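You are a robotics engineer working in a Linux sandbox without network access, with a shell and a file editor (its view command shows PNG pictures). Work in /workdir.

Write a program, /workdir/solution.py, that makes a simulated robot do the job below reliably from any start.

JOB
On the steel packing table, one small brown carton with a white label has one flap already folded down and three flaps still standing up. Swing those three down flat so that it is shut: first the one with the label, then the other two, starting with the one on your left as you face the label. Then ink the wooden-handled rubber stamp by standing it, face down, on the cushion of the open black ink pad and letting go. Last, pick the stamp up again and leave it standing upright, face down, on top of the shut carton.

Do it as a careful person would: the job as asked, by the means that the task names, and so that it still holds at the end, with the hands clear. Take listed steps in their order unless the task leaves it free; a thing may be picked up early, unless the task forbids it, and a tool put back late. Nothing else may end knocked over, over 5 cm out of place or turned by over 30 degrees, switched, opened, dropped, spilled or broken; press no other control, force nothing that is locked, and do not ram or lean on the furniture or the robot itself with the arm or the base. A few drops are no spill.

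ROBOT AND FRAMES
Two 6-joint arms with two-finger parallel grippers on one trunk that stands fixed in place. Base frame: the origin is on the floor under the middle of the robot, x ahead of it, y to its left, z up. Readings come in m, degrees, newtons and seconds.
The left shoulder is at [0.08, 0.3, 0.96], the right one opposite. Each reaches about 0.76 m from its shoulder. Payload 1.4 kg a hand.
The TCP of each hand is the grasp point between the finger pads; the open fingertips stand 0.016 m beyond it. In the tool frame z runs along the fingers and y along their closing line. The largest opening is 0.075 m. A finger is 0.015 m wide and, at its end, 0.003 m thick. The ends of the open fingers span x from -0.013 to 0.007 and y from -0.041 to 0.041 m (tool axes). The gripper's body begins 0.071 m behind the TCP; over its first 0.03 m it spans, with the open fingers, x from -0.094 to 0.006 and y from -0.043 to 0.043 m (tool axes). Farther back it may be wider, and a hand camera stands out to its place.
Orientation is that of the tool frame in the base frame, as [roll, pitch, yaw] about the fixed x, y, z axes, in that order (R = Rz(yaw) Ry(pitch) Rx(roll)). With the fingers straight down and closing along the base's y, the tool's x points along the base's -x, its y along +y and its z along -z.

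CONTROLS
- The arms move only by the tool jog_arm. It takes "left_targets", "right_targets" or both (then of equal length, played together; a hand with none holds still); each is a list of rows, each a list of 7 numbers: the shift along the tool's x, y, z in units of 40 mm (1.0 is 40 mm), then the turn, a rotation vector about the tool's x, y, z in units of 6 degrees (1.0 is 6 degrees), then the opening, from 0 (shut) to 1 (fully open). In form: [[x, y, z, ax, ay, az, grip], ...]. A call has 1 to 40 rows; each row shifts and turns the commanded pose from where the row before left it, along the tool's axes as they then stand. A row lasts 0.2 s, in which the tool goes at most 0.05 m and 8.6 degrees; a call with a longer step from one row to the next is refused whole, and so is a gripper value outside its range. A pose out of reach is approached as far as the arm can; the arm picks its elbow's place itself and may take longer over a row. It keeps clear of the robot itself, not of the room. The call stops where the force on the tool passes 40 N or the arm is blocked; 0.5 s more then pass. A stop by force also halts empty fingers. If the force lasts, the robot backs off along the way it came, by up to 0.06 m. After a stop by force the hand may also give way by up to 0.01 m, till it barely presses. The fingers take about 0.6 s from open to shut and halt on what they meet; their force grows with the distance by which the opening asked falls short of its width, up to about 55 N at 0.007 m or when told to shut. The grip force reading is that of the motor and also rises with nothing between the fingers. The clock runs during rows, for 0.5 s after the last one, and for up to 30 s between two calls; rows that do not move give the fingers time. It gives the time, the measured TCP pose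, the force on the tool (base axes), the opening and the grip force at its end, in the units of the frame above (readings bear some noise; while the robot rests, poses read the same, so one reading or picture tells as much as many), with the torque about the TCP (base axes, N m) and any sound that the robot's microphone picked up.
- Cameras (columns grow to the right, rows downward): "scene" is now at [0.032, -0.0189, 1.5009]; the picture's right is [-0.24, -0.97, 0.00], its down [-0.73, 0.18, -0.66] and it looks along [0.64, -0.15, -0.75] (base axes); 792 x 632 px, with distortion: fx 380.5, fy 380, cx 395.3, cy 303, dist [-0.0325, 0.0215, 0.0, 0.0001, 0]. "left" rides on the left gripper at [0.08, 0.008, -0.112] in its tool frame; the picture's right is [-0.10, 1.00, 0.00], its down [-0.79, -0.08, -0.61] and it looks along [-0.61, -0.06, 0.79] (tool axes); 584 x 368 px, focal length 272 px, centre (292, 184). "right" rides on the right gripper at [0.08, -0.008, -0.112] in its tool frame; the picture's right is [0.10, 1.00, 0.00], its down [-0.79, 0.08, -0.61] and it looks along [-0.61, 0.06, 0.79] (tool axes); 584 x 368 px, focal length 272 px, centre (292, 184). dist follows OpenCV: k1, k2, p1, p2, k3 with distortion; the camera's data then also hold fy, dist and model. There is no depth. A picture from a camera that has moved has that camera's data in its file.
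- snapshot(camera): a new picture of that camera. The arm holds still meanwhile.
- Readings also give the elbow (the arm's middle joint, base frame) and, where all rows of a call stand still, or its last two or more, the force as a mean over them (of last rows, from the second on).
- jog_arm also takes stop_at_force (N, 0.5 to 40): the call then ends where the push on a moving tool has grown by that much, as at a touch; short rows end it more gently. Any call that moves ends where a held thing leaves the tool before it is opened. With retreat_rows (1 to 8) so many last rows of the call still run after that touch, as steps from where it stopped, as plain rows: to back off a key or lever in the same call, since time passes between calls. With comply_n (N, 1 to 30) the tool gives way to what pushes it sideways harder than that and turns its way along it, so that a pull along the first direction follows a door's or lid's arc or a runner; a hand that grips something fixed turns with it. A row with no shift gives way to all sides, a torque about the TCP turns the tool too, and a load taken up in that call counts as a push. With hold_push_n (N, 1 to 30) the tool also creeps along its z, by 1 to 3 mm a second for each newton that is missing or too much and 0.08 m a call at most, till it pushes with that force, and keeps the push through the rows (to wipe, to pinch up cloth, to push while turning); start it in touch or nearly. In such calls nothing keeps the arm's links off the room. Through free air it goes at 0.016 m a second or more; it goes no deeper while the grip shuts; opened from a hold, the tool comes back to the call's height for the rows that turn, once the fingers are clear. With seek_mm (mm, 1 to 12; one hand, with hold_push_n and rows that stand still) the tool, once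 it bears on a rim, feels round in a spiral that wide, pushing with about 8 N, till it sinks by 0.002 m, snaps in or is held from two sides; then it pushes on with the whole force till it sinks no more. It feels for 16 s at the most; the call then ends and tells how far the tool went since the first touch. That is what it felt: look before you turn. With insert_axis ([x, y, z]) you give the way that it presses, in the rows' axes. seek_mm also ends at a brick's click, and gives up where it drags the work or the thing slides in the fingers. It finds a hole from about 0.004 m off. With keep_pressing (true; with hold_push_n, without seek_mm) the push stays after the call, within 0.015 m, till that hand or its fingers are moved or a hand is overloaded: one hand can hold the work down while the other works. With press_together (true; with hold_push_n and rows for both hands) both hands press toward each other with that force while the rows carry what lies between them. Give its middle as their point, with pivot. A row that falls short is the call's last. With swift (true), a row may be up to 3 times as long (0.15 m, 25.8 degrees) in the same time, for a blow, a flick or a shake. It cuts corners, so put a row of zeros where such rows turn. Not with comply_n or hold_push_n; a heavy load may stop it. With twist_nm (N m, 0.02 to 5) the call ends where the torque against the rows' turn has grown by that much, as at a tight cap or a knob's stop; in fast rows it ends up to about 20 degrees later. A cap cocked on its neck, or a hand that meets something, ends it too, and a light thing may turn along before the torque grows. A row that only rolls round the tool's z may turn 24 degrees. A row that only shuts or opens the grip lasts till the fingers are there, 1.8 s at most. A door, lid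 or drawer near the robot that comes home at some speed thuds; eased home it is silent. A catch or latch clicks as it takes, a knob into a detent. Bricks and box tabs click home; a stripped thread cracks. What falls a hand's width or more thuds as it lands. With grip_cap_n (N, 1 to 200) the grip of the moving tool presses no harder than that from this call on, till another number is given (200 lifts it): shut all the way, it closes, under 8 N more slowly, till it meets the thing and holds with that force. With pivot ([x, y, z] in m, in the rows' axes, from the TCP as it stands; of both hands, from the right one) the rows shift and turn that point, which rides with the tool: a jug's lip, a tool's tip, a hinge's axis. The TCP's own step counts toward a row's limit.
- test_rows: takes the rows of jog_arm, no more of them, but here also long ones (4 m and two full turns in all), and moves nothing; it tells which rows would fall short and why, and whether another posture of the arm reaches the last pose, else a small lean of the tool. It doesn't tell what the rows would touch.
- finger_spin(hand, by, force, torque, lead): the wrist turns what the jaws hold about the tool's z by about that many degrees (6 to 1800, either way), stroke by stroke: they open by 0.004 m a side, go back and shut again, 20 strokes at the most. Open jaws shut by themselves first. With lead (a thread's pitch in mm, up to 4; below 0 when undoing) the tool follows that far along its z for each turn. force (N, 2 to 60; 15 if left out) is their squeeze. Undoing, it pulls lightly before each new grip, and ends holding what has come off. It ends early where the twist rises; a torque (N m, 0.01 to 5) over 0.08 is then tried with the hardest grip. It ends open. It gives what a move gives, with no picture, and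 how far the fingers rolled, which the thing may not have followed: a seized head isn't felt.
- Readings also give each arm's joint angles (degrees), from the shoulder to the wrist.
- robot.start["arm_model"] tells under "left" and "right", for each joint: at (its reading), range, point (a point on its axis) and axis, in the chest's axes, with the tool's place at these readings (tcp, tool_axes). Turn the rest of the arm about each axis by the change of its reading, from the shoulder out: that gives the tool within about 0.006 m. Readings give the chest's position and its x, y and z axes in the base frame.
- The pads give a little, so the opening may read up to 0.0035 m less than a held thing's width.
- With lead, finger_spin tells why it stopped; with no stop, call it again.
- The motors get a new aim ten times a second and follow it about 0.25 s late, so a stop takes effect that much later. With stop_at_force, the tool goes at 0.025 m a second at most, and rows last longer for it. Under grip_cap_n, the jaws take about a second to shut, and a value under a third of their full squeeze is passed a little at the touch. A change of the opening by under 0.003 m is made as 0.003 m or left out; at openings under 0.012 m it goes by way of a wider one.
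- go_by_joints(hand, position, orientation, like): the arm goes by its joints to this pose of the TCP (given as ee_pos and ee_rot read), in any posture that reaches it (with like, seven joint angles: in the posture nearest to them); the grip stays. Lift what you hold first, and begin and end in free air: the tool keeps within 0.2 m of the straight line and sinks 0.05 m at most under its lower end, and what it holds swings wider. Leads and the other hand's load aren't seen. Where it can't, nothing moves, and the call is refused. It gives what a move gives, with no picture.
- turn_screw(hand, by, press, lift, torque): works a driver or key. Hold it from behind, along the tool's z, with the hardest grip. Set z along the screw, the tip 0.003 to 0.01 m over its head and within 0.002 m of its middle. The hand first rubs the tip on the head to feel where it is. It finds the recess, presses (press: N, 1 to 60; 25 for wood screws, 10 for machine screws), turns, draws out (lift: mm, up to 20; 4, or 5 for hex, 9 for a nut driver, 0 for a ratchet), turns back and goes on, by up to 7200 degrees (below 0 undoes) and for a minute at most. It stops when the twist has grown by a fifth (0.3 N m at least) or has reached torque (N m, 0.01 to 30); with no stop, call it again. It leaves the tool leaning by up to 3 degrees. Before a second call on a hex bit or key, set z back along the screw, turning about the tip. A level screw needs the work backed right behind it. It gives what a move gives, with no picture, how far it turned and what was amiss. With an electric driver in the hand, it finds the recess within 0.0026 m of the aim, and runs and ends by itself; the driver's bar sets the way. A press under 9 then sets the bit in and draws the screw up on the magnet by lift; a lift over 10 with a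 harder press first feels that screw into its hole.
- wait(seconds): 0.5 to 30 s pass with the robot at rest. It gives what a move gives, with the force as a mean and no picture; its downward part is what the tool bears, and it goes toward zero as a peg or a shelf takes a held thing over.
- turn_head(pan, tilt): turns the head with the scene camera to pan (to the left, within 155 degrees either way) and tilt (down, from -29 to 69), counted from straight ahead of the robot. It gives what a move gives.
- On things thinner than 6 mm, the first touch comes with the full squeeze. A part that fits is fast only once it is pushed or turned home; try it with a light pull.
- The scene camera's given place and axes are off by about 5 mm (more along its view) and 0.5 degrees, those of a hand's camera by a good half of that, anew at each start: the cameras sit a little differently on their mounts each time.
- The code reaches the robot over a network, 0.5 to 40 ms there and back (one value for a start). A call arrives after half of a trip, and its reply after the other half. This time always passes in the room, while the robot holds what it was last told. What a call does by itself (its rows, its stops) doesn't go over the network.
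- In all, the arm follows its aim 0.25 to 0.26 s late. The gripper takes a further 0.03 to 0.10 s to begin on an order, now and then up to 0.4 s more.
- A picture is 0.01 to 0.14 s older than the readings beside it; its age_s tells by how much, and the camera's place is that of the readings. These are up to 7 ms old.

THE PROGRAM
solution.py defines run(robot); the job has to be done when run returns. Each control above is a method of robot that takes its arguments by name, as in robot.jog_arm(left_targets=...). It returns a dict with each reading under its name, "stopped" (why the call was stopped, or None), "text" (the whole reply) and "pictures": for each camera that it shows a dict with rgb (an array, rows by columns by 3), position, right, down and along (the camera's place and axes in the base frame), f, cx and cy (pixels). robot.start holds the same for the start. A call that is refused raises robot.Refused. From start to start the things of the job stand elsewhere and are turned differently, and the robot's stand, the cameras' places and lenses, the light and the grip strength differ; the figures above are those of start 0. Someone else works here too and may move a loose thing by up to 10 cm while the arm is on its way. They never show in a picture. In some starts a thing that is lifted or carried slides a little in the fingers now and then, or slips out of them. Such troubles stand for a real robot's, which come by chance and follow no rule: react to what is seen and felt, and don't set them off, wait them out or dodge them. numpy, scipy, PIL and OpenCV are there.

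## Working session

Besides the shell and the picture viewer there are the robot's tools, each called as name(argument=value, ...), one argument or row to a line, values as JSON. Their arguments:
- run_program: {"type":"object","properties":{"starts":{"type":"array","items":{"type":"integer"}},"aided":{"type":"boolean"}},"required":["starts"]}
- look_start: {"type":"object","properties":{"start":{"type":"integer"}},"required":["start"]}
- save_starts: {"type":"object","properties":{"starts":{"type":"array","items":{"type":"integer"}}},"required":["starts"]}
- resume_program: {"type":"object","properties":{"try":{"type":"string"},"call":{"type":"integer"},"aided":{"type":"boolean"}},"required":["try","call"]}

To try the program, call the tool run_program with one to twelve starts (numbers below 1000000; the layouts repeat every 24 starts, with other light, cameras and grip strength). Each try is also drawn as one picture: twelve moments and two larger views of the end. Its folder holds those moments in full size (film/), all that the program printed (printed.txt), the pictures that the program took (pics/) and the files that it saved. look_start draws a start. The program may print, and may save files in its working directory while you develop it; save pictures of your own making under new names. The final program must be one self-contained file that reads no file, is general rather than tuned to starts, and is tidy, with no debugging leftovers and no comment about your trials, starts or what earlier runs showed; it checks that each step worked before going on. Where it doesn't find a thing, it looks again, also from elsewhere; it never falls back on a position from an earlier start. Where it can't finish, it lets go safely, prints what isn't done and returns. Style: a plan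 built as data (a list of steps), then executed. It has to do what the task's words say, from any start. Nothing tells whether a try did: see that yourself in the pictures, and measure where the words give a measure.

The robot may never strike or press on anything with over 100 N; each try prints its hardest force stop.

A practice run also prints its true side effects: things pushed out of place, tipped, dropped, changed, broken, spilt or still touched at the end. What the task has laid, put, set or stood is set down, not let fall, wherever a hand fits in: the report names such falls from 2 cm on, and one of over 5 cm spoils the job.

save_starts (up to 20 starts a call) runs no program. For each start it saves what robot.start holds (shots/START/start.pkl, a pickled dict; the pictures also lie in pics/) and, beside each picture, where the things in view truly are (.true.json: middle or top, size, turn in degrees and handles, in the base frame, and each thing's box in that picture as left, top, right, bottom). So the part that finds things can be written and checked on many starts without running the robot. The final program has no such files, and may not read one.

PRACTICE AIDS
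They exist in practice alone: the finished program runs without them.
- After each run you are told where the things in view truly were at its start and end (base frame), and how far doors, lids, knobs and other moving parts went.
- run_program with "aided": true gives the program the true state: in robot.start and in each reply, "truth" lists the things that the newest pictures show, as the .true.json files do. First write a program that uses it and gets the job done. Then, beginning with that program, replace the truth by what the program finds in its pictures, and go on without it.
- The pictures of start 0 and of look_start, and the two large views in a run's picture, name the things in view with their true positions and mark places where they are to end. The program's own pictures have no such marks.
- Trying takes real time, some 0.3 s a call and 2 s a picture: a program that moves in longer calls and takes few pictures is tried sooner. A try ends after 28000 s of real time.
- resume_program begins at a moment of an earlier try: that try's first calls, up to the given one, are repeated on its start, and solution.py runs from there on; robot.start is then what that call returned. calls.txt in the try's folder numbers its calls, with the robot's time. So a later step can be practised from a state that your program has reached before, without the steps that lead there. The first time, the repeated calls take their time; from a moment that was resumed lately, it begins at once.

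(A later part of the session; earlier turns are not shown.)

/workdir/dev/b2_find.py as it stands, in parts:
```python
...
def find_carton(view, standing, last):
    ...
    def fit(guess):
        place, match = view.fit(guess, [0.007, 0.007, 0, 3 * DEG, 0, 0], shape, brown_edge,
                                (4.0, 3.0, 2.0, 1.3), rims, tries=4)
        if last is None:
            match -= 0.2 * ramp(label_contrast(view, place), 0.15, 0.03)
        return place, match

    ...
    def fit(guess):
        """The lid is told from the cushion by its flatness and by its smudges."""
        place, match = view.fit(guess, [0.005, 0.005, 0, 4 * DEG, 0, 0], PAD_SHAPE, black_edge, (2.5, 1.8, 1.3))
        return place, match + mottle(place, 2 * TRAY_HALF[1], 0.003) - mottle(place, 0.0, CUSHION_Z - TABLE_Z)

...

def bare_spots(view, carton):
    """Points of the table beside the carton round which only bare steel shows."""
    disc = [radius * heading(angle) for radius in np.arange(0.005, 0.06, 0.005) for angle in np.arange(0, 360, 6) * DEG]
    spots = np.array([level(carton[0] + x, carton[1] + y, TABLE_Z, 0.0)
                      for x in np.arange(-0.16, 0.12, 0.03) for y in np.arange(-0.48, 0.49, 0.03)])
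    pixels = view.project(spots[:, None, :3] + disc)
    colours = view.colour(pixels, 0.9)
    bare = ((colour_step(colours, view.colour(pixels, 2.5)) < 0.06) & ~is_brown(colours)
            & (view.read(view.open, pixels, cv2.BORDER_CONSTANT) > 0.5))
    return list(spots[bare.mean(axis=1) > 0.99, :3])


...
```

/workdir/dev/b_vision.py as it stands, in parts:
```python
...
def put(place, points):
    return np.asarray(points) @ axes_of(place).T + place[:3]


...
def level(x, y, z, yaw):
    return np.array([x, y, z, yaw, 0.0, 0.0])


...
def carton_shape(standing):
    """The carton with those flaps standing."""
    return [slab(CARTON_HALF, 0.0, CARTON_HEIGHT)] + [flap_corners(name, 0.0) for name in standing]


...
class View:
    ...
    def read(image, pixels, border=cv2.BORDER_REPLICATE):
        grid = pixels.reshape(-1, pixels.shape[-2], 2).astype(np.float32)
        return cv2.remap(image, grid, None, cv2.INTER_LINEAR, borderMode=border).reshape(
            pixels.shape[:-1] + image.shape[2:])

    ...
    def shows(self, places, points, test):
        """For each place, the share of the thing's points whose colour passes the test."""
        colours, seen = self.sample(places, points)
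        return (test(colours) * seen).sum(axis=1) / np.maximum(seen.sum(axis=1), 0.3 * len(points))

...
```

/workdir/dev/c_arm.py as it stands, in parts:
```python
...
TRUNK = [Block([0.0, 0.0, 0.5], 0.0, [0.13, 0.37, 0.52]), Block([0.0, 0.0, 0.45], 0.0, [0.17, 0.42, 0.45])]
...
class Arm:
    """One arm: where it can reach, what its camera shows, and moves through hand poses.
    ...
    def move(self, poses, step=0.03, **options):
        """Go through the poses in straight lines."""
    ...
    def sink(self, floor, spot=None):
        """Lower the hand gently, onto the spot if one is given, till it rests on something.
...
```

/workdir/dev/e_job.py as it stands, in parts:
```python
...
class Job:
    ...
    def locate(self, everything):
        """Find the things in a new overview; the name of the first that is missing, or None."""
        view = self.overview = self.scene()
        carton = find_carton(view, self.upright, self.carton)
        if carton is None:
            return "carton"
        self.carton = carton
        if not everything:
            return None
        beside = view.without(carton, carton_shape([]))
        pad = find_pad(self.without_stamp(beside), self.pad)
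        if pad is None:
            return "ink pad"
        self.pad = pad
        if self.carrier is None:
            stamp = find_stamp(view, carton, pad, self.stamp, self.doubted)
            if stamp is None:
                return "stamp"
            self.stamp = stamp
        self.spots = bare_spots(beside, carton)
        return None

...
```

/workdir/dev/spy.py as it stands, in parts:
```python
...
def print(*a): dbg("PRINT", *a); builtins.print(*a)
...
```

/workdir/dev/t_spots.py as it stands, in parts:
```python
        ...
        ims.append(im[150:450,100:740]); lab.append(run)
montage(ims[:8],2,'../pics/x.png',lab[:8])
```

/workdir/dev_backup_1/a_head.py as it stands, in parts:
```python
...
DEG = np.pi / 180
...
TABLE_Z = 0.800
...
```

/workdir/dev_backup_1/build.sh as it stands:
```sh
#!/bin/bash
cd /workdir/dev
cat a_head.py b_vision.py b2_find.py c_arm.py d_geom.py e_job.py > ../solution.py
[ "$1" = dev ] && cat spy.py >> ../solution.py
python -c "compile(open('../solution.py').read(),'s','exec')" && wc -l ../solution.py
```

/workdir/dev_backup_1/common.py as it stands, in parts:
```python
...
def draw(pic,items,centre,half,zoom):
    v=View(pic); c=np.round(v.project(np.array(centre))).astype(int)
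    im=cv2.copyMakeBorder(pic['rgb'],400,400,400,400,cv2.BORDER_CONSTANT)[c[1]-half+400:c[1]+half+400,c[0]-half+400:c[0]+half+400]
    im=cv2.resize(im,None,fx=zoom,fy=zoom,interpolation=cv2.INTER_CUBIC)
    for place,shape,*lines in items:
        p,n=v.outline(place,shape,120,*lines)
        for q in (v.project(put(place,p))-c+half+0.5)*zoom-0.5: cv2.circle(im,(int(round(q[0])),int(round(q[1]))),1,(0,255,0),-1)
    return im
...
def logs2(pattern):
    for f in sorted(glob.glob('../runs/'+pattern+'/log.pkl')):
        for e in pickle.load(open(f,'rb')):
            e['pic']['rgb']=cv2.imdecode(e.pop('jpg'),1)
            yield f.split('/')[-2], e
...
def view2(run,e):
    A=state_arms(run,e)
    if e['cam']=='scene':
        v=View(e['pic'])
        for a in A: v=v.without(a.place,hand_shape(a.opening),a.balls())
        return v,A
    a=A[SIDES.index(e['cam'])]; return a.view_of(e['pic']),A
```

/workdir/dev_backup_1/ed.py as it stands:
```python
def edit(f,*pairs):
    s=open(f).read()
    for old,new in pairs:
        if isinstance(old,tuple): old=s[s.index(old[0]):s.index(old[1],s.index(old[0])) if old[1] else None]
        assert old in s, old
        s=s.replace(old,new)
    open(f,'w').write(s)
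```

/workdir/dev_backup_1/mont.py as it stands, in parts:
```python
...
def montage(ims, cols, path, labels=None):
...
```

View /workdir/pics/x.png

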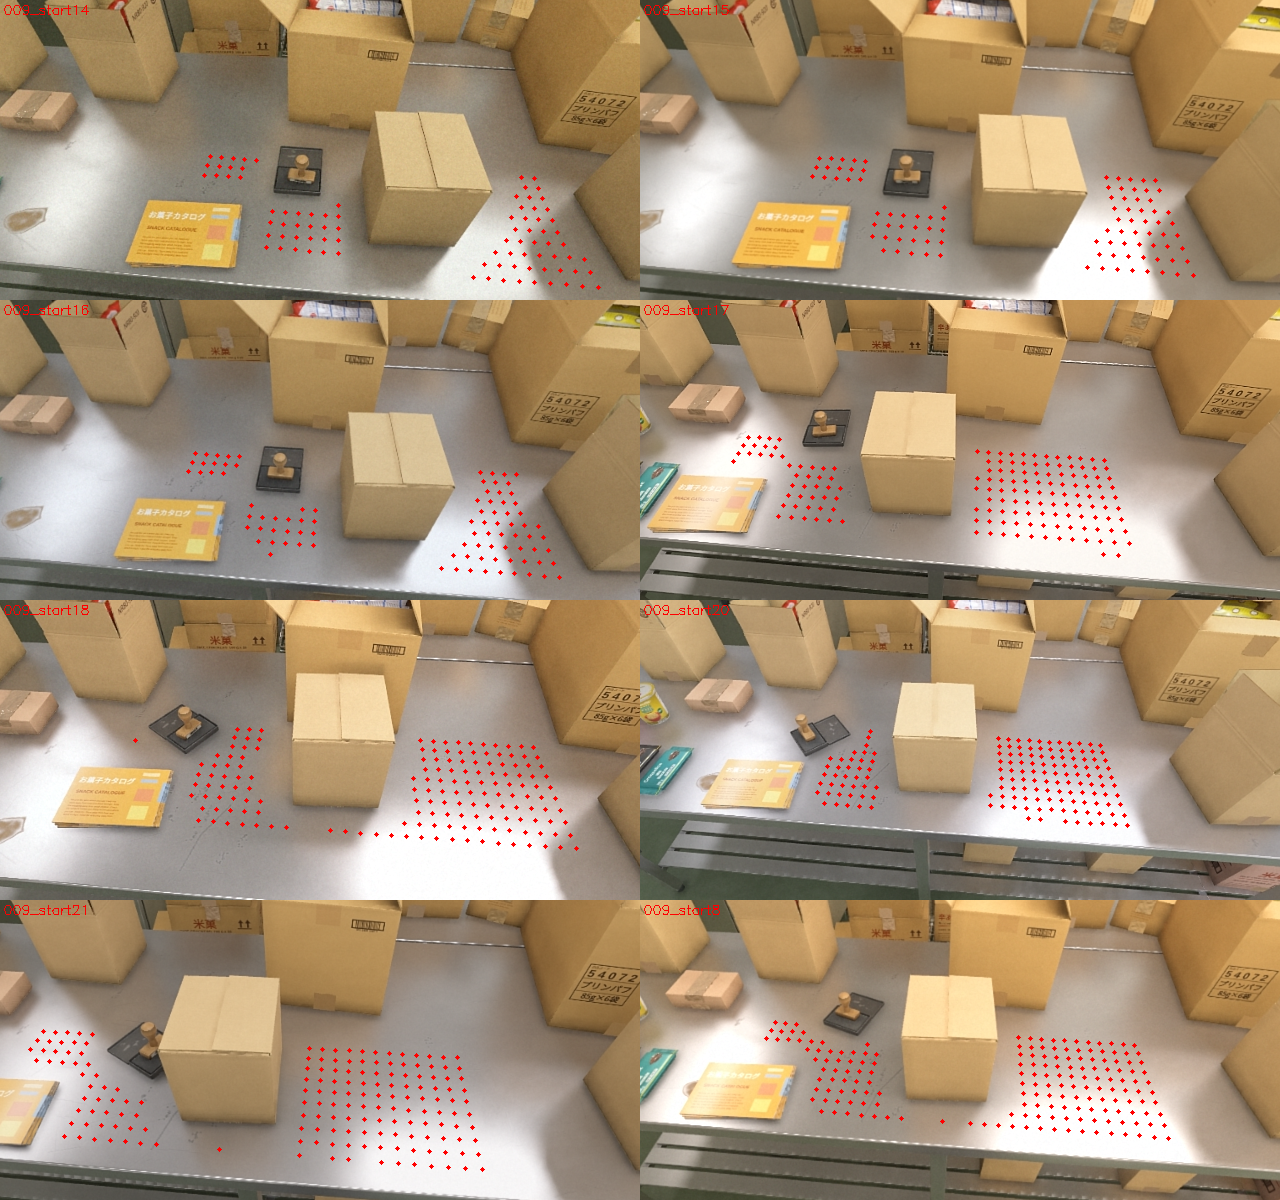

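```bash
cd /workdir/dev; python - <<'E'
from ed import edit
edit('b2_find.py',
('''def bare_spots(view, carton):
    """Points of the table beside the carton round which only bare steel shows."""''','''def bare_spots(view, carton, pad):
    """Points of the table, on the pad's side of the carton, round which only bare steel shows."""'''),
('''    spots = np.array([level(carton[0] + x, carton[1] + y, TABLE_Z, 0.0)
                      for x in np.arange(-0.16, 0.12, 0.03) for y in np.arange(-0.48, 0.49, 0.03)])''',
'''    spots = np.array([level(carton[0] + x, carton[1] + y * np.sign(pad[1] - carton[1]), TABLE_Z, 0.0)
                      for x in np.arange(-0.16, 0.12, 0.03) for y in np.arange(0.0, 0.49, 0.03)])'''))
edit('e_job.py',('bare_spots(beside, carton)','bare_spots(beside, carton, pad)'))
E
./build.sh dev
cat > brief.sh <<'E'
#!/bin/bash
for d in /workdir/runs/$1; do echo "== $(basename $d)"; grep -E "${2:-kept 0.[0-7]|!!!|PRINT [^T]|choose_(grasp|low|lay|rel)|find_stamp|END|sink.*off|Trace|line_up|Error}" $d/out.txt | sed -E 's/knob-read.*tilt/tilt/; s/ \([0-9]+s\)//; s/true margin -[0-9]{3}//; s/^ +//; s/ +/ /g; s/lag \[[^]]*\]//; s/choose_//; s/find_stamp/F/' | cut -c1-170 ; done
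E
```

```text
1460 ../solution.py
```

run_program(
  starts=[2024,5027,7101,7202,7303,7404,7505,7606],
)

```text
start 2024: the program ran to its end; ended at 268 s after 164 calls; force stops 0; side effects: none; picture: runs/014_start2024/film.png
truly, at the start (base frame, m): printed parcel carton front flap middle [0.518, 0.02, 1.048], turned to -1.7 degrees (shut 90.0, open -10.0); printed parcel carton left flap middle [0.612, 0.112, 1.049], turned to -0.0 degrees (shut 90.0, open -10.0); printed parcel carton right flap middle [0.62, -0.065, 1.049], turned to -1.0 degrees (shut 90.0, open -10.0); rubber stamp middle [0.533, 0.32, 0.839], turned 53.0 degrees; ink pad top [0.755, 0.303, 0.814], turned -110.0 degrees; printed parcel carton middle [0.616, 0.024, 0.901], turned -88.0 degrees; snack catalogue middle [0.504, 0.488, 0.802], turned -85.0 degrees; snack catalogue middle [0.504, 0.491, 0.807], turned -87.0 degrees; snack catalogue middle [0.504, 0.494, 0.811], turned -88.0 degrees; ink pad middle [0.789, 0.291, 0.808], turned -110.0 degrees; printed parcel carton back flap middle [0.663, 0.026, 0.999], turned to 90.0 degrees (shut 90.0, open -10.0)
truly, at the end (base frame, m): printed parcel carton front flap middle [0.569, 0.022, 0.997], turned to 91.7 degrees (shut 90.0, open -10.0); printed parcel carton left flap middle [0.614, 0.065, 1.002], turned to 90.2 degrees (shut 90.0, open -10.0); printed parcel carton right flap middle [0.618, -0.017, 1.003], turned to 88.2 degrees (shut 90.0, open -10.0); rubber stamp middle [0.601, 0.076, 1.042], turned 44.0 degrees; ink pad top [0.755, 0.303, 0.814], turned -110.0 degrees; printed parcel carton middle [0.616, 0.024, 0.901], turned -88.0 degrees; long parcel carton front flap middle [0.479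, -0.76, 1.047], turned to -10.0 degrees (shut 90.0, open -10.0); snack catalogue middle [0.504, 0.494, 0.811], turned -88.0 degrees; snack catalogue middle [0.504, 0.491, 0.807], turned -87.0 degrees; snack catalogue middle [0.504, 0.488, 0.802], turned -85.0 degrees; long parcel carton left flap middle [0.582, -0.664, 1.049], turned to 1.4 degrees (shut 90.0, open -10.0); chocolate bar middle [0.53, 0.74, 0.807], turned 0.0 degrees
truly, parts that move: printed parcel carton front flap turns from 90 (shut) to -10 (open) degrees: -1.7 at the start, -1.7 to 91.7 on the way, 91.7 at the end; printed parcel carton left flap turns from 90 (shut) to -10 (open) degrees: -0 at the start, -0 to 90.2 on the way, 90.2 at the end; printed parcel carton right flap turns from 90 (shut) to -10 (open) degrees: -1 at the start, -1 to 88.2 on the way, 88.2 at the end; printed parcel carton back flap turns from 90 (shut) to -10 (open) degrees: 90 at the start, 90 to 90.2 on the way, 90.2 at the end; long parcel carton left flap turns from 90 (shut) to -10 (open) degrees: 1.4 at the start, 1.4 to 1.4 on the way, 1.4 at the end; rice cracker case front flap turns from 90 (shut) to -10 (open) degrees: 97.2 at the start, 97.2 to 97.2 on the way, 97.2 at the end; half packed parcel carton left flap turns from 90 (shut) to -10 (open) degrees: -6.2 at the start, -6.2 to -6.2 on the way, -6.2 at the end; half packed parcel carton front flap turns from 90 (shut) to -10 (open) degrees: -2.2 at the start, -2.2 to -2.2 on the way, -2.2 at the end
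The carton is shut and the inked stamp stands on it.

start 5027: the program ran to its end; ended at 322 s after 184 calls; force stops 0; side effects: none; picture: runs/014_start5027/film.png
truly, at the start (base frame, m): printed parcel carton front flap middle [0.468, -0.098, 1.048], turned to -1.7 degrees (shut 90.0, open -10.0); printed parcel carton left flap middle [0.562, -0.006, 1.049], turned to -0.0 degrees (shut 90.0, open -10.0); printed parcel carton right flap middle [0.57, -0.183, 1.049], turned to -1.0 degrees (shut 90.0, open -10.0); rubber stamp middle [0.42, 0.221, 0.839], turned 38.0 degrees; ink pad top [0.637, 0.166, 0.814], turned -48.0 degrees; printed parcel carton middle [0.566, -0.094, 0.901], turned -88.0 degrees; snack catalogue middle [0.454, 0.377, 0.811], turned -88.0 degrees; snack catalogue middle [0.454, 0.374, 0.807], turned -87.0 degrees; snack catalogue middle [0.454, 0.371, 0.802], turned -85.0 degrees; ink pad middle [0.664, 0.19, 0.808], turned -48.0 degrees; printed parcel carton back flap middle [0.613, -0.092, 0.999], turned to 90.0 degrees (shut 90.0, open -10.0); long parcel carton left flap middle [0.532, -0.564, 1.049], turned to 1.4 degrees (shut 90.0, open -10.0); long parcel carton middle [0.539, -0.651, 0.901], turned -85.0 degrees; long parcel carton front flap middle [0.429, -0.66, 1.047], turned to -10.0 degrees (shut 90.0, open -10.0)
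truly, at the end (base frame, m): printed parcel carton front flap middle [0.519, -0.096, 0.997], turned to 91.8 degrees (shut 90.0, open -10.0); printed parcel carton left flap middle [0.565, -0.053, 1.002], turned to 90.2 degrees (shut 90.0, open -10.0); printed parcel carton right flap middle [0.568, -0.135, 1.004], turned to 88.1 degrees (shut 90.0, open -10.0); rubber stamp middle [0.563, -0.047, 1.042], turned -70.0 degrees; ink pad top [0.637, 0.166, 0.814], turned -48.0 degrees; printed parcel carton middle [0.566, -0.094, 0.901], turned -88.0 degrees; long parcel carton front flap middle [0.429, -0.66, 1.047], turned to -10.0 degrees (shut 90.0, open -10.0); long parcel carton left flap middle [0.532, -0.564, 1.049], turned to 1.4 degrees (shut 90.0, open -10.0); snack catalogue middle [0.454, 0.377, 0.811], turned -88.0 degrees; snack catalogue middle [0.454, 0.374, 0.807], turned -87.0 degrees; snack catalogue middle [0.454, 0.371, 0.802], turned -85.0 degrees; long parcel carton middle [0.539, -0.651, 0.901], turned -85.0 degrees; long parcel carton right flap middle [0.547, -0.739, 1.049], turned to 0.0 degrees (shut 90.0, open -10.0); chocolate bar middle [0.48, 0.84, 0.807], turned 0.0 degrees
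truly, parts that move: printed parcel carton front flap turns from 90 (shut) to -10 (open) degrees: -1.7 at the start, -1.7 to 91.8 on the way, 91.8 at the end; printed parcel carton left flap turns from 90 (shut) to -10 (open) degrees: -0 at the start, -0 to 90.2 on the way, 90.2 at the end; printed parcel carton right flap turns from 90 (shut) to -10 (open) degrees: -1 at the start, -1 to 88.3 on the way, 88.1 at the end; printed parcel carton back flap turns from 90 (shut) to -10 (open) degrees: 90 at the start, 90 to 90.3 on the way, 90.3 at the end; long parcel carton left flap turns from 90 (shut) to -10 (open) degrees: 1.4 at the start, 1.4 to 1.4 on the way, 1.4 at the end; long parcel carton front flap turns from 90 (shut) to -10 (open) degrees: -10 at the start, -10 to -10 on the way, -10 at the end; long parcel carton right flap turns from 90 (shut) to -10 (open) degrees: 0 at the start, 0 to 0 on the way, 0 at the end; rice cracker case front flap turns from 90 (shut) to -10 (open) degrees: 97.2 at the start, 97.2 to 97.2 on the way, 97.2 at the end
stand the stamp on the ink pad's cushion: the check fails
The carton is shut and the inked stamp stands on it.

start 7101: the program ran to its end; ended at 235 s after 137 calls; force stops 0; side effects: none; picture: runs/014_start7101/film.png
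truly, at the start (base frame, m): printed parcel carton front flap middle [0.468, 0.169, 1.048], turned to -1.7 degrees (shut 90.0, open -10.0); printed parcel carton left flap middle [0.562, 0.261, 1.049], turned to -0.0 degrees (shut 90.0, open -10.0); printed parcel carton right flap middle [0.57, 0.084, 1.049], turned to -1.0 degrees (shut 90.0, open -10.0); rubber stamp middle [0.461, 0.446, 0.839], turned 8.0 degrees; ink pad top [0.624, 0.352, 0.814], turned -29.0 degrees; printed parcel carton middle [0.566, 0.173, 0.901], turned -88.0 degrees; long parcel carton left flap middle [0.532, -0.564, 1.049], turned to 1.4 degrees (shut 90.0, open -10.0); ink pad middle [0.642, 0.384, 0.808], turned -29.0 degrees; printed parcel carton back flap middle [0.613, 0.175, 0.999], turned to 90.0 degrees (shut 90.0, open -10.0); snack catalogue middle [0.454, 0.638, 0.802], turned -85.0 degrees; snack catalogue middle [0.454, 0.641, 0.807], turned -87.0 degrees; long parcel carton middle [0.539, -0.651, 0.901], turned -85.0 degrees; snack catalogue middle [0.454, 0.644, 0.811], turned -88.0 degrees
truly, at the end (base frame, m): printed parcel carton front flap middle [0.519, 0.171, 0.998], turned to 90.9 degrees (shut 90.0, open -10.0); printed parcel carton left flap middle [0.564, 0.214, 1.002], turned to 90.2 degrees (shut 90.0, open -10.0); printed parcel carton right flap middle [0.568, 0.132, 1.004], turned to 88.1 degrees (shut 90.0, open -10.0); rubber stamp middle [0.557, 0.218, 1.042], turned -38.0 degrees; printed parcel carton middle [0.566, 0.173, 0.901], turned -88.0 degrees; long parcel carton front flap middle [0.429, -0.66, 1.047], turned to -10.0 degrees (shut 90.0, open -10.0); snack catalogue middle [0.454, 0.644, 0.811], turned -88.0 degrees; snack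 catalogue middle [0.454, 0.641, 0.807], turned -87.0 degrees; snack catalogue middle [0.454, 0.638, 0.802], turned -85.0 degrees; long parcel carton left flap middle [0.532, -0.564, 1.049], turned to 1.4 degrees (shut 90.0, open -10.0); long parcel carton middle [0.539, -0.651, 0.901], turned -85.0 degrees; long parcel carton right flap middle [0.547, -0.739, 1.049], turned to 0.0 degrees (shut 90.0, open -10.0); chocolate bar middle [0.48, 0.84, 0.807], turned 0.0 degrees
truly, parts that move: printed parcel carton front flap turns from 90 (shut) to -10 (open) degrees: -1.7 at the start, -1.7 to 90.9 on the way, 90.9 at the end; printed parcel carton left flap turns from 90 (shut) to -10 (open) degrees: -0 at the start, -0 to 90.2 on the way, 90.2 at the end; printed parcel carton right flap turns from 90 (shut) to -10 (open) degrees: -1 at the start, -1 to 88.2 on the way, 88.1 at the end; long parcel carton left flap turns from 90 (shut) to -10 (open) degrees: 1.4 at the start, 1.4 to 1.4 on the way, 1.4 at the end; printed parcel carton back flap turns from 90 (shut) to -10 (open) degrees: 90 at the start, 90 to 90.2 on the way, 90.2 at the end; long parcel carton front flap turns from 90 (shut) to -10 (open) degrees: -10 at the start, -10 to -10 on the way, -10 at the end; long parcel carton right flap turns from 90 (shut) to -10 (open) degrees: 0 at the start, 0 to 0 on the way, 0 at the end; rice cracker case front flap turns from 90 (shut) to -10 (open) degrees: 97.2 at the start, 97.2 to 97.2 on the way, 97.2 at the end
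The carton is shut and the inked stamp stands on it.

start 7202: the program ran to its end; ended at 329 s after 215 calls; force stops 0; side effects: none; picture: runs/014_start7202/film.png
truly, at the start (base frame, m): printed parcel carton front flap middle [0.558, -0.039, 1.048], turned to -1.7 degrees (shut 90.0, open -10.0); printed parcel carton left flap middle [0.652, 0.053, 1.049], turned to -0.0 degrees (shut 90.0, open -10.0); printed parcel carton right flap middle [0.66, -0.124, 1.049], turned to -1.0 degrees (shut 90.0, open -10.0); rubber stamp middle [0.591, 0.118, 0.839], turned -137.0 degrees; ink pad top [0.753, 0.263, 0.814], turned -101.0 degrees; printed parcel carton middle [0.656, -0.035, 0.901], turned -88.0 degrees; snack catalogue middle [0.544, 0.429, 0.802], turned -85.0 degrees; snack catalogue middle [0.544, 0.432, 0.807], turned -87.0 degrees; snack catalogue middle [0.544, 0.435, 0.811], turned -88.0 degrees; long parcel carton left flap middle [0.532, -0.614, 1.049], turned to 1.4 degrees (shut 90.0, open -10.0); ink pad middle [0.789, 0.256, 0.808], turned -101.0 degrees; long parcel carton middle [0.539, -0.701, 0.901], turned -85.0 degrees; printed parcel carton back flap middle [0.703, -0.033, 0.999], turned to 90.0 degrees (shut 90.0, open -10.0)
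truly, at the end (base frame, m): printed parcel carton front flap middle [0.606, -0.037, 0.982], turned to 110.2 degrees (shut 90.0, open -10.0); printed parcel carton left flap middle [0.654, 0.006, 1.002], turned to 90.2 degrees (shut 90.0, open -10.0); printed parcel carton right flap middle [0.658, -0.076, 1.003], turned to 88.2 degrees (shut 90.0, open -10.0); rubber stamp middle [0.624, 0.001, 1.042], turned -126.0 degrees; ink pad top [0.753, 0.263, 0.814], turned -101.0 degrees; printed parcel carton middle [0.656, -0.035, 0.901], turned -88.0 degrees; long parcel carton front flap middle [0.429, -0.71, 1.047], turned to -10.0 degrees (shut 90.0, open -10.0); long parcel carton left flap middle [0.532, -0.614, 1.049], turned to 1.4 degrees (shut 90.0, open -10.0); long parcel carton middle [0.539, -0.701, 0.901], turned -85.0 degrees; snack catalogue middle [0.544, 0.435, 0.811], turned -88.0 degrees; snack catalogue middle [0.544, 0.432, 0.807], turned -87.0 degrees; snack catalogue middle [0.544, 0.429, 0.802], turned -85.0 degrees; chocolate bar middle [0.48, 0.79, 0.807], turned 0.0 degrees
truly, parts that move: printed parcel carton front flap turns from 90 (shut) to -10 (open) degrees: -1.7 at the start, -1.7 to 110.2 on the way, 110.2 at the end; printed parcel carton left flap turns from 90 (shut) to -10 (open) degrees: -0 at the start, -0 to 90.2 on the way, 90.2 at the end; printed parcel carton right flap turns from 90 (shut) to -10 (open) degrees: -1 at the start, -1 to 88.2 on the way, 88.2 at the end; long parcel carton left flap turns from 90 (shut) to -10 (open) degrees: 1.4 at the start, 1.4 to 1.4 on the way, 1.4 at the end; printed parcel carton back flap turns from 90 (shut) to -10 (open) degrees: 90 at the start, 90 to 90.4 on the way, 90.4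 at the end; rice cracker case front flap turns from 90 (shut) to -10 (open) degrees: 97.2 at the start, 97.2 to 97.2 on the way, 97.2 at the end; rice cracker case right flap turns from 90 (shut) to -10 (open) degrees: 26.9 at the start, 26.9 to 26.9 on the way, 26.9 at the end; rice cracker case left flap turns from 90 (shut) to -10 (open) degrees: -43.9 at the start, -43.9 to -43.9 on the way, -43.9 at the end
shut the flap with the label: the check fails
The carton is shut and the inked stamp stands on it.

start 7303: the program ran to its end; ended at 245 s after 140 calls; force stops 0; side effects: none; picture: runs/014_start7303/film.png
truly, at the start (base frame, m): printed parcel carton front flap middle [0.468, 0.072, 1.048], turned to -1.7 degrees (shut 90.0, open -10.0); printed parcel carton left flap middle [0.562, 0.164, 1.049], turned to -0.0 degrees (shut 90.0, open -10.0); printed parcel carton right flap middle [0.57, -0.013, 1.049], turned to -1.0 degrees (shut 90.0, open -10.0); rubber stamp middle [0.444, 0.384, 0.839], turned -94.0 degrees; ink pad top [0.575, 0.34, 0.814], turned -142.0 degrees; printed parcel carton middle [0.566, 0.076, 0.901], turned -88.0 degrees; ink pad middle [0.597, 0.312, 0.808], turned -142.0 degrees; snack catalogue middle [0.454, 0.541, 0.802], turned -85.0 degrees; snack catalogue middle [0.454, 0.544, 0.807], turned -87.0 degrees; snack catalogue middle [0.454, 0.547, 0.811], turned -88.0 degrees; printed parcel carton back flap middle [0.613, 0.078, 0.999], turned to 90.0 degrees (shut 90.0, open -10.0); long parcel carton left flap middle [0.532, -0.614, 1.049], turned to 1.4 degrees (shut 90.0, open -10.0); long parcel carton middle [0.539, -0.701, 0.901], turned -85.0 degrees
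truly, at the end (base frame, m): printed parcel carton front flap middle [0.519, 0.074, 0.996], turned to 93.1 degrees (shut 90.0, open -10.0); printed parcel carton left flap middle [0.565, 0.117, 1.002], turned to 90.2 degrees (shut 90.0, open -10.0); printed parcel carton right flap middle [0.568, 0.035, 1.004], turned to 88.1 degrees (shut 90.0, open -10.0); rubber stamp middle [0.568, 0.119, 1.042], turned -160.0 degrees; ink pad top [0.575, 0.34, 0.814], turned -142.0 degrees; printed parcel carton middle [0.566, 0.076, 0.901], turned -88.0 degrees; long parcel carton front flap middle [0.429, -0.71, 1.047], turned to -10.0 degrees (shut 90.0, open -10.0); snack catalogue middle [0.454, 0.547, 0.811], turned -88.0 degrees; snack catalogue middle [0.454, 0.544, 0.807], turned -87.0 degrees; snack catalogue middle [0.454, 0.541, 0.802], turned -85.0 degrees; long parcel carton left flap middle [0.532, -0.614, 1.049], turned to 1.4 degrees (shut 90.0, open -10.0); long parcel carton middle [0.539, -0.701, 0.901], turned -85.0 degrees; chocolate bar middle [0.48, 0.79, 0.807], turned 0.0 degrees; long parcel carton right flap middle [0.547, -0.789, 1.049], turned to 0.0 degrees (shut 90.0, open -10.0)
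truly, parts that move: printed parcel carton front flap turns from 90 (shut) to -10 (open) degrees: -1.7 at the start, -1.7 to 93.1 on the way, 93.1 at the end; printed parcel carton left flap turns from 90 (shut) to -10 (open) degrees: -0 at the start, -0 to 90.2 on the way, 90.2 at the end; printed parcel carton right flap turns from 90 (shut) to -10 (open) degrees: -1 at the start, -1 to 88.2 on the way, 88.1 at the end; printed parcel carton back flap turns from 90 (shut) to -10 (open) degrees: 90 at the start, 90 to 90.2 on the way, 90.2 at the end; long parcel carton left flap turns from 90 (shut) to -10 (open) degrees: 1.4 at the start, 1.4 to 1.4 on the way, 1.4 at the end; long parcel carton right flap turns from 90 (shut) to -10 (open) degrees: 0 at the start, 0 to 0 on the way, 0 at the end; long parcel carton front flap turns from 90 (shut) to -10 (open) degrees: -10 at the start, -10 to -10 on the way, -10 at the end; rice cracker case front flap turns from 90 (shut) to -10 (open) degrees: 97.2 at the start, 97.2 to 97.2 on the way, 97.2 at the end
The carton is shut and the inked stamp stands on it.

start 7404: the program ran to its end; ended at 276 s after 155 calls; force stops 0; side effects: none; picture: runs/014_start7404/film.png
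truly, at the start (base frame, m): printed parcel carton front flap middle [0.518, -0.006, 1.048], turned to -1.7 degrees (shut 90.0, open -10.0); printed parcel carton left flap middle [0.612, 0.086, 1.049], turned to -0.0 degrees (shut 90.0, open -10.0); printed parcel carton right flap middle [0.62, -0.091, 1.049], turned to -1.0 degrees (shut 90.0, open -10.0); rubber stamp middle [0.467, 0.294, 0.839], turned -6.0 degrees; ink pad top [0.627, 0.175, 0.814], turned -38.0 degrees; printed parcel carton middle [0.616, -0.002, 0.901], turned -88.0 degrees; snack catalogue middle [0.504, 0.462, 0.802], turned -85.0 degrees; snack catalogue middle [0.504, 0.465, 0.807], turned -87.0 degrees; snack catalogue middle [0.504, 0.468, 0.811], turned -88.0 degrees; ink pad middle [0.649, 0.203, 0.808], turned -38.0 degrees; long parcel carton left flap middle [0.582, -0.614, 1.049], turned to 1.4 degrees (shut 90.0, open -10.0); printed parcel carton back flap middle [0.663, 0.0, 0.999], turned to 90.0 degrees (shut 90.0, open -10.0); long parcel carton middle [0.589, -0.701, 0.901], turned -85.0 degrees
truly, at the end (base frame, m): printed parcel carton front flap middle [0.569, -0.004, 0.996], turned to 93.3 degrees (shut 90.0, open -10.0); printed parcel carton left flap middle [0.614, 0.039, 1.002], turned to 90.2 degrees (shut 90.0, open -10.0); printed parcel carton right flap middle [0.618, -0.043, 1.003], turned to 88.2 degrees (shut 90.0, open -10.0); rubber stamp middle [0.587, 0.041, 1.042], turned -52.0 degrees; ink pad top [0.627, 0.175, 0.814], turned -38.0 degrees; printed parcel carton middle [0.616, -0.002, 0.901], turned -88.0 degrees; long parcel carton front flap middle [0.479, -0.71, 1.047], turned to -10.0 degrees (shut 90.0, open -10.0); snack catalogue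 middle [0.504, 0.468, 0.811], turned -88.0 degrees; snack catalogue middle [0.504, 0.465, 0.807], turned -87.0 degrees; snack catalogue middle [0.504, 0.462, 0.802], turned -85.0 degrees; long parcel carton left flap middle [0.582, -0.614, 1.049], turned to 1.4 degrees (shut 90.0, open -10.0); long parcel carton middle [0.589, -0.701, 0.901], turned -85.0 degrees
truly, parts that move: printed parcel carton front flap turns from 90 (shut) to -10 (open) degrees: -1.7 at the start, -1.7 to 93.3 on the way, 93.3 at the end; printed parcel carton left flap turns from 90 (shut) to -10 (open) degrees: -0 at the start, -0 to 90.2 on the way, 90.2 at the end; printed parcel carton right flap turns from 90 (shut) to -10 (open) degrees: -1 at the start, -1 to 88.2 on the way, 88.2 at the end; long parcel carton left flap turns from 90 (shut) to -10 (open) degrees: 1.4 at the start, 1.4 to 1.4 on the way, 1.4 at the end; printed parcel carton back flap turns from 90 (shut) to -10 (open) degrees: 90 at the start, 90 to 90.3 on the way, 90.3 at the end; long parcel carton front flap turns from 90 (shut) to -10 (open) degrees: -10 at the start, -10 to -10 on the way, -10 at the end; rice cracker case front flap turns from 90 (shut) to -10 (open) degrees: 97.2 at the start, 97.2 to 97.2 on the way, 97.2 at the end
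The carton is shut and the inked stamp stands on it.

start 7505: the program ran to its end; ended at 251 s after 142 calls; force stops 0; side effects: none; picture: runs/014_start7505/film.png
truly, at the start (base frame, m): printed parcel carton front flap middle [0.468, 0.094, 1.048], turned to -1.7 degrees (shut 90.0, open -10.0); printed parcel carton left flap middle [0.562, 0.186, 1.049], turned to -0.0 degrees (shut 90.0, open -10.0); printed parcel carton right flap middle [0.57, 0.009, 1.049], turned to -1.0 degrees (shut 90.0, open -10.0); rubber stamp middle [0.571, 0.319, 0.839], turned 148.0 degrees; ink pad top [0.695, 0.361, 0.814], turned -84.0 degrees; printed parcel carton middle [0.566, 0.098, 0.901], turned -88.0 degrees; snack catalogue middle [0.454, 0.563, 0.802], turned -85.0 degrees; snack catalogue middle [0.454, 0.566, 0.807], turned -87.0 degrees; snack catalogue middle [0.454, 0.569, 0.811], turned -88.0 degrees; printed parcel carton back flap middle [0.613, 0.1, 0.999], turned to 90.0 degrees (shut 90.0, open -10.0); ink pad middle [0.731, 0.365, 0.808], turned -84.0 degrees
truly, at the end (base frame, m): printed parcel carton front flap middle [0.519, 0.096, 0.998], turned to 90.8 degrees (shut 90.0, open -10.0); printed parcel carton left flap middle [0.565, 0.139, 1.002], turned to 90.2 degrees (shut 90.0, open -10.0); printed parcel carton right flap middle [0.568, 0.057, 1.004], turned to 88.1 degrees (shut 90.0, open -10.0); rubber stamp middle [0.561, 0.15, 1.042], turned 79.0 degrees; ink pad top [0.695, 0.361, 0.814], turned -84.0 degrees; printed parcel carton middle [0.567, 0.098, 0.901], turned -88.0 degrees; long parcel carton front flap middle [0.429, -0.76, 1.047], turned to -10.0 degrees (shut 90.0, open -10.0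); snack catalogue middle [0.454, 0.569, 0.811], turned -88.0 degrees; snack catalogue middle [0.454, 0.566, 0.807], turned -87.0 degrees; snack catalogue middle [0.454, 0.563, 0.802], turned -85.0 degrees; long parcel carton left flap middle [0.532, -0.664, 1.049], turned to 1.4 degrees (shut 90.0, open -10.0); chocolate bar middle [0.48, 0.74, 0.807], turned 0.0 degrees; long parcel carton middle [0.539, -0.751, 0.901], turned -85.0 degrees
truly, parts that move: printed parcel carton front flap turns from 90 (shut) to -10 (open) degrees: -1.7 at the start, -1.7 to 90.8 on the way, 90.8 at the end; printed parcel carton left flap turns from 90 (shut) to -10 (open) degrees: -0 at the start, -0 to 90.2 on the way, 90.2 at the end; printed parcel carton right flap turns from 90 (shut) to -10 (open) degrees: -1 at the start, -1 to 88.2 on the way, 88.1 at the end; printed parcel carton back flap turns from 90 (shut) to -10 (open) degrees: 90 at the start, 90 to 90.2 on the way, 90.2 at the end; long parcel carton left flap turns from 90 (shut) to -10 (open) degrees: 1.4 at the start, 1.4 to 1.4 on the way, 1.4 at the end; rice cracker case front flap turns from 90 (shut) to -10 (open) degrees: 97.2 at the start, 97.2 to 97.2 on the way, 97.2 at the end; half packed parcel carton left flap turns from 90 (shut) to -10 (open) degrees: -6.2 at the start, -6.2 to -6.2 on the way, -6.2 at the end; half packed parcel carton front flap turns from 90 (shut) to -10 (open) degrees: -2.2 at the start, -2.2 to -2.2 on the way, -2.2 at the end
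The carton is shut and the inked stamp stands on it.

start 7606: the program ran to its end; ended at 249 s after 140 calls; force stops 0; side effects: none; picture: runs/014_start7606/film.png
truly, at the start (base frame, m): printed parcel carton front flap middle [0.468, 0.135, 1.048], turned to -1.7 degrees (shut 90.0, open -10.0); printed parcel carton left flap middle [0.562, 0.227, 1.049], turned to -0.0 degrees (shut 90.0, open -10.0); printed parcel carton right flap middle [0.57, 0.05, 1.049], turned to -1.0 degrees (shut 90.0, open -10.0); rubber stamp middle [0.437, 0.277, 0.839], turned 158.0 degrees; printed parcel carton middle [0.566, 0.139, 0.901], turned -88.0 degrees; ink pad middle [0.65, 0.41, 0.808], turned -85.0 degrees; printed parcel carton back flap middle [0.613, 0.141, 0.999], turned to 90.0 degrees (shut 90.0, open -10.0); snack catalogue middle [0.454, 0.603, 0.802], turned -85.0 degrees; snack catalogue middle [0.454, 0.606, 0.807], turned -87.0 degrees; snack catalogue middle [0.454, 0.609, 0.811], turned -88.0 degrees; long parcel carton middle [0.539, -0.701, 0.901], turned -85.0 degrees
truly, at the end (base frame, m): printed parcel carton front flap middle [0.519, 0.137, 0.995], turned to 94.3 degrees (shut 90.0, open -10.0); printed parcel carton left flap middle [0.565, 0.18, 1.002], turned to 90.1 degrees (shut 90.0, open -10.0); printed parcel carton right flap middle [0.568, 0.098, 1.004], turned to 88.1 degrees (shut 90.0, open -10.0); rubber stamp middle [0.559, 0.193, 1.042], turned -111.0 degrees; ink pad top [0.614, 0.407, 0.814], turned -85.0 degrees; printed parcel carton middle [0.566, 0.139, 0.901], turned -88.0 degrees; long parcel carton front flap middle [0.429, -0.71, 1.047], turned to -10.0 degrees (shut 90.0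, open -10.0); snack catalogue middle [0.454, 0.609, 0.811], turned -88.0 degrees; snack catalogue middle [0.454, 0.606, 0.807], turned -87.0 degrees; snack catalogue middle [0.454, 0.603, 0.802], turned -85.0 degrees; long parcel carton left flap middle [0.532, -0.614, 1.049], turned to 1.4 degrees (shut 90.0, open -10.0); chocolate bar middle [0.48, 0.79, 0.807], turned 0.0 degrees; long parcel carton middle [0.539, -0.701, 0.901], turned -85.0 degrees
truly, parts that move: printed parcel carton front flap turns from 90 (shut) to -10 (open) degrees: -1.7 at the start, -1.7 to 94.3 on the way, 94.3 at the end; printed parcel carton left flap turns from 90 (shut) to -10 (open) degrees: -0 at the start, -0 to 90.2 on the way, 90.1 at the end; printed parcel carton right flap turns from 90 (shut) to -10 (open) degrees: -1 at the start, -1 to 88.2 on the way, 88.1 at the end; printed parcel carton back flap turns from 90 (shut) to -10 (open) degrees: 90 at the start, 90 to 90.2 on the way, 90.2 at the end; long parcel carton front flap turns from 90 (shut) to -10 (open) degrees: -10 at the start, -10 to -10 on the way, -10 at the end; long parcel carton left flap turns from 90 (shut) to -10 (open) degrees: 1.4 at the start, 1.4 to 1.4 on the way, 1.4 at the end; rice cracker case front flap turns from 90 (shut) to -10 (open) degrees: 97.2 at the start, 97.2 to 97.2 on the way, 97.2 at the end; half packed parcel carton left flap turns from 90 (shut) to -10 (open) degrees: -6.2 at the start, -6.2 to -6.2 on the way, -6.2 at the end
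The carton is shut and the inked stamp stands on it.
```

```bash
cd /workdir/dev; ./brief.sh '014*' '!!!|sink.*off|Error|margin|line_up' | sed -E 's/ F .*margin/ margin/' | cut -c1-140; sed -n '1,/choose_push left/p' ../runs/014_start7202/out.txt | grep -v best_of | cut -c1-100 | sed 's/(-0.06, 0.06) \[None, None, None\]//' | tr '\n' ';' | tr -s ' '
```

```text
== 014_start2024
[95] line_up offset [1 5 5] miss [-1 0 0]
[114] sink INHAND m 0.41 dknob [-6 -2 6] dtwist -5 dlean 7 off [4 0] True z 0.872 open 0.0293  
[118] margin 11 
[119] margin 12 
[137] line_up offset [-2 1 4] miss [-3 0 -3]
[159] sink INHAND m 0.56 dknob [ 2 0 -4] dtwist 4 dlean -2 off [-3 1] True z 1.053 open 0.0281  
== 014_start5027
[79] line_up offset [-10 -5 7] miss [-1 0 -3]
[98] sink INHAND m 0.55 dknob [ 1 0 -1] dtwist -0 dlean -1 off [ 0 -1] True z 0.868 open 0.0282  
[102] margin -1 
[103] margin -0 
[117] line_up offset [-7 3 1] miss [ 1 2 -3]
[134] sink INHAND m 0.52 dknob [0 1 1] dtwist -0 dlean 2 off [ 5 -1] True z 0.865 open 0.0291  
[139] margin 9 
[140] margin 9 
[159] line_up offset [-6 4 -1] miss [-1 1 -1]
[179] sink INHAND m 0.55 dknob [1 1 3] dtwist -3 dlean -0 off [-2 1] True z 1.061 open 0.0294  
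== 014_start7101
[76] line_up offset [-9 0 5] miss [ 3 1 -4]
[97] sink INHAND m 0.56 dknob [-1 0 3] dtwist -0 dlean -2 off [ 1 -1] True z 0.867 open 0.0281  
[101] margin 11 
[102] margin 11 
[110] line_up offset [-7 6 2] miss [ 1 -1 -3]
[132] sink INHAND m 0.53 dknob [ 3 0 -3] dtwist -1 dlean 1 off [-5 1] True z 1.057 open 0.0285  
== 014_start7202
[141] line_up offset [-1 15 9] miss [2 1 1]
[166] sink INHAND m 0.52 dknob [-6 -1 5] dtwist -2 dlean 5 off [3 0] True z 0.871 open 0.0293  
[171] margin 4 
[172] margin 4 
[186] line_up offset [ 1 16 7] miss [ 1 2 -1]
[210] sink INHAND m 0.59 dknob [ 0 -1 3] dtwist 1 dlean 5 off [-2 1] True z 1.061 open 0.0293  
== 014_start7303
[80] line_up offset [ 7 4 -3] miss [0 0 0]
[101] sink INHAND m 0.48 dknob [ 0 -1 0] dtwist 0 dlean 1 off [ 3 -1] True z 0.870 open 0.0293  
[105] margin 12 
[106] margin 12 
[116] line_up offset [11 9 -5] miss [ 3 1 -1]
[135] sink INHAND m 0.52 dknob [ 2 -1 -1] dtwist 3 dlean -2 off [-3 1] True z 1.063 open 0.0290  
== 014_start7404
[95] line_up offset [-6 8 8] miss [-1 -1 3]
[114] sink INHAND m 0.54 dknob [-2 0 3] dtwist -0 dlean 0 off [ 2 -1] True z 0.871 open 0.0290  
[118] margin 7 
[119] margin 8 
[129] line_up offset [-3 13 2] miss [ 0 0 -3]
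[150] sink INHAND m 0.46 dknob [-1 0 4] dtwist -2 dlean 5 off [-4 2] True z 1.059 open 0.0284  
== 014_start7505
[78] line_up offset [ 2 9 -17] miss [ 1 0 -3]
[101] sink INHAND m 0.45 dknob [-7 -1 10] dtwist -1 dlean 0 off [ 0 -1] True z 0.863 open 0.0294  
[105] margin 7 
[106] margin 6 
[115] line_up offset [ -7 13 -18] miss [ 3 -1 1]
[138] sink INHAND m 0.54 dknob [ 6 -1 -5] dtwist 1 dlean -3 off [-4 0] True z 1.061 open 0.0288  
== 014_start7606
[79] line_up offset [-1 1 3] miss [-1 0 -2]
[97] sink INHAND m 0.49 dknob [ 1 0 -3] dtwist -1 dlean -1 off [1 1] True z 0.875 open 0.0291  
[102] margin 3 
[103] margin 3 
[114] line_up offset [ -7 -11 -7] miss [ 1 -2 -1]
[136] sink INHAND m 0.59 dknob [ 4 -1 -4] dtwist 2 dlean -0 off [-2 0] True z 1.058 open 0.0289  
 [6] find_carton [ 0.665 -0.015 0.8 0.198 0. 0. ] flaps [None, None, None] (9s); [7] find_carton [ 0.664 -0.015 0.8 0.202 0. 0. ] flaps [None, None, None] (8s); [7] choose_push label right -15 [27. 60.]; [12] fit_about m 0.36 shift [ 4 -8 0] turn [ 1. 4. -2.] (3s); [14] slit_shows 0.54 finger [53]; [16] slit_shows 0.58 finger [53]; [18] slit_shows 0.54 finger [54]; [20] slit_shows 0.54 finger [58]; [22] slit_shows 0.54 finger [60]; [24] slit_shows 0.58 finger [63]; [26] slit_shows 0.56 finger [66]; [28] slit_shows 0.54 finger [70]; [30] slit_shows 0.56 finger [71]; [32] slit_shows 0.56 finger [75]; [34] slit_shows 0.58 finger [77]; [36] slit_shows 0.50 finger [80]; [38] slit_shows 0.49 finger [82]; [40] slit_shows 0.40 finger [85]; [42] slit_shows 0.03 finger [90]; [44] slit_shows 0.02 finger [92]; [46] slit_shows 0.05 finger [95]; [48] slit_shows 0.03 finger [96]; [50] slit_shows 0.03 finger [100]; [52] slit_shows 0.03 finger [101]; [54] slit_shows 0.03 finger [104]; [56] slit_shows 0.03 finger [105]; [58] slit_shows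 0.13 finger [108]; [60] slit_shows 0.00 finger [112]; [62] slit_shows 0.00 finger [112]; [66] find_carton [ 0.663 -0.014 0.8 0.182 0. 0. ] flaps [None, None, None] (10s); [66] slit_shows 0.44 (-0.05, -0.015) [None, None, None];PRINT shut the flap with the label: the check fails; [67] find_carton [ 0.661 -0.024 0.8 0.031 0. 0. ] flaps [None, None, None] (8s); [67] choose_push label right -30 [28. 60.]; [73] slit_shows 0.32 finger [56]; [75] slit_shows 0.26 finger [57]; [77] slit_shows 0.34 finger [60]; [79] slit_shows 0.54 finger [63]; [81] slit_shows 0.64 finger [66]; [83] slit_shows 0.78 finger [69]; [85] slit_shows 0.82 finger [72]; [87] slit_shows 1.00 finger [75]; [91] find_carton [ 0.661 -0.024 0.8 0.032 0. 0. ] flaps [None, None, None] (11s); [91] slit_shows 1.00 (-0.05, -0.015) [None, None, None]; [92] find_carton [ 0.661 -0.024 0.8 0.032 0. 0. ] flaps [None, None, None] (13s); [92] choose_push left left 30 [-28. 60.];
```

```bash
cd /workdir/dev; cat > m16.py <<'E'
from common import *
L=[e for run,e in logs2('014_start7202')]
tr=level(0.656,-0.035,0.8,2*DEG); ims=[]
for e in L:
    if e['call'] in (6,66):
        v,A=view2('x_start7202',e); st=['label','left','right'] if e['call']==6 else ['left','right']
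        c=find_carton(v,st,None if e['call']==6 else np.array([0.664,-0.015,0.8,0.202,0,0]))
        print(c.round(3)); 
        for g in (c,tr+[0.005,0.01,0,0,0,0]):
            p,m=v.fit(g,[0.004,0.004,0,1*DEG,0,0],carton_shape(st),brown_edge,(2,1.3)); print('  ',p.round(3),m)
        ims.append(draw(e['pic'],[(c,carton_shape(st))],put(c,[0,0,.15]),95,3))
for e in L:
    if e['call'] in (42,60): ims.append(e['pic']['rgb'])
montage(ims,2,'../pics/x.png')
E
python m16.py
```

```text
[ 0.665 -0.015  0.8    0.198  0.     0.   ]
   [ 0.66  -0.014  0.8    0.185  0.     0.   ] 0.37958774
   [ 0.661 -0.024  0.8    0.035  0.     0.   ] 0.44688687
[ 0.663 -0.014  0.8    0.183  0.     0.   ]
   [ 0.663 -0.014  0.8    0.181  0.     0.   ] 0.38512924
   [ 0.661 -0.024  0.8    0.035  0.     0.   ] 0.456505
```

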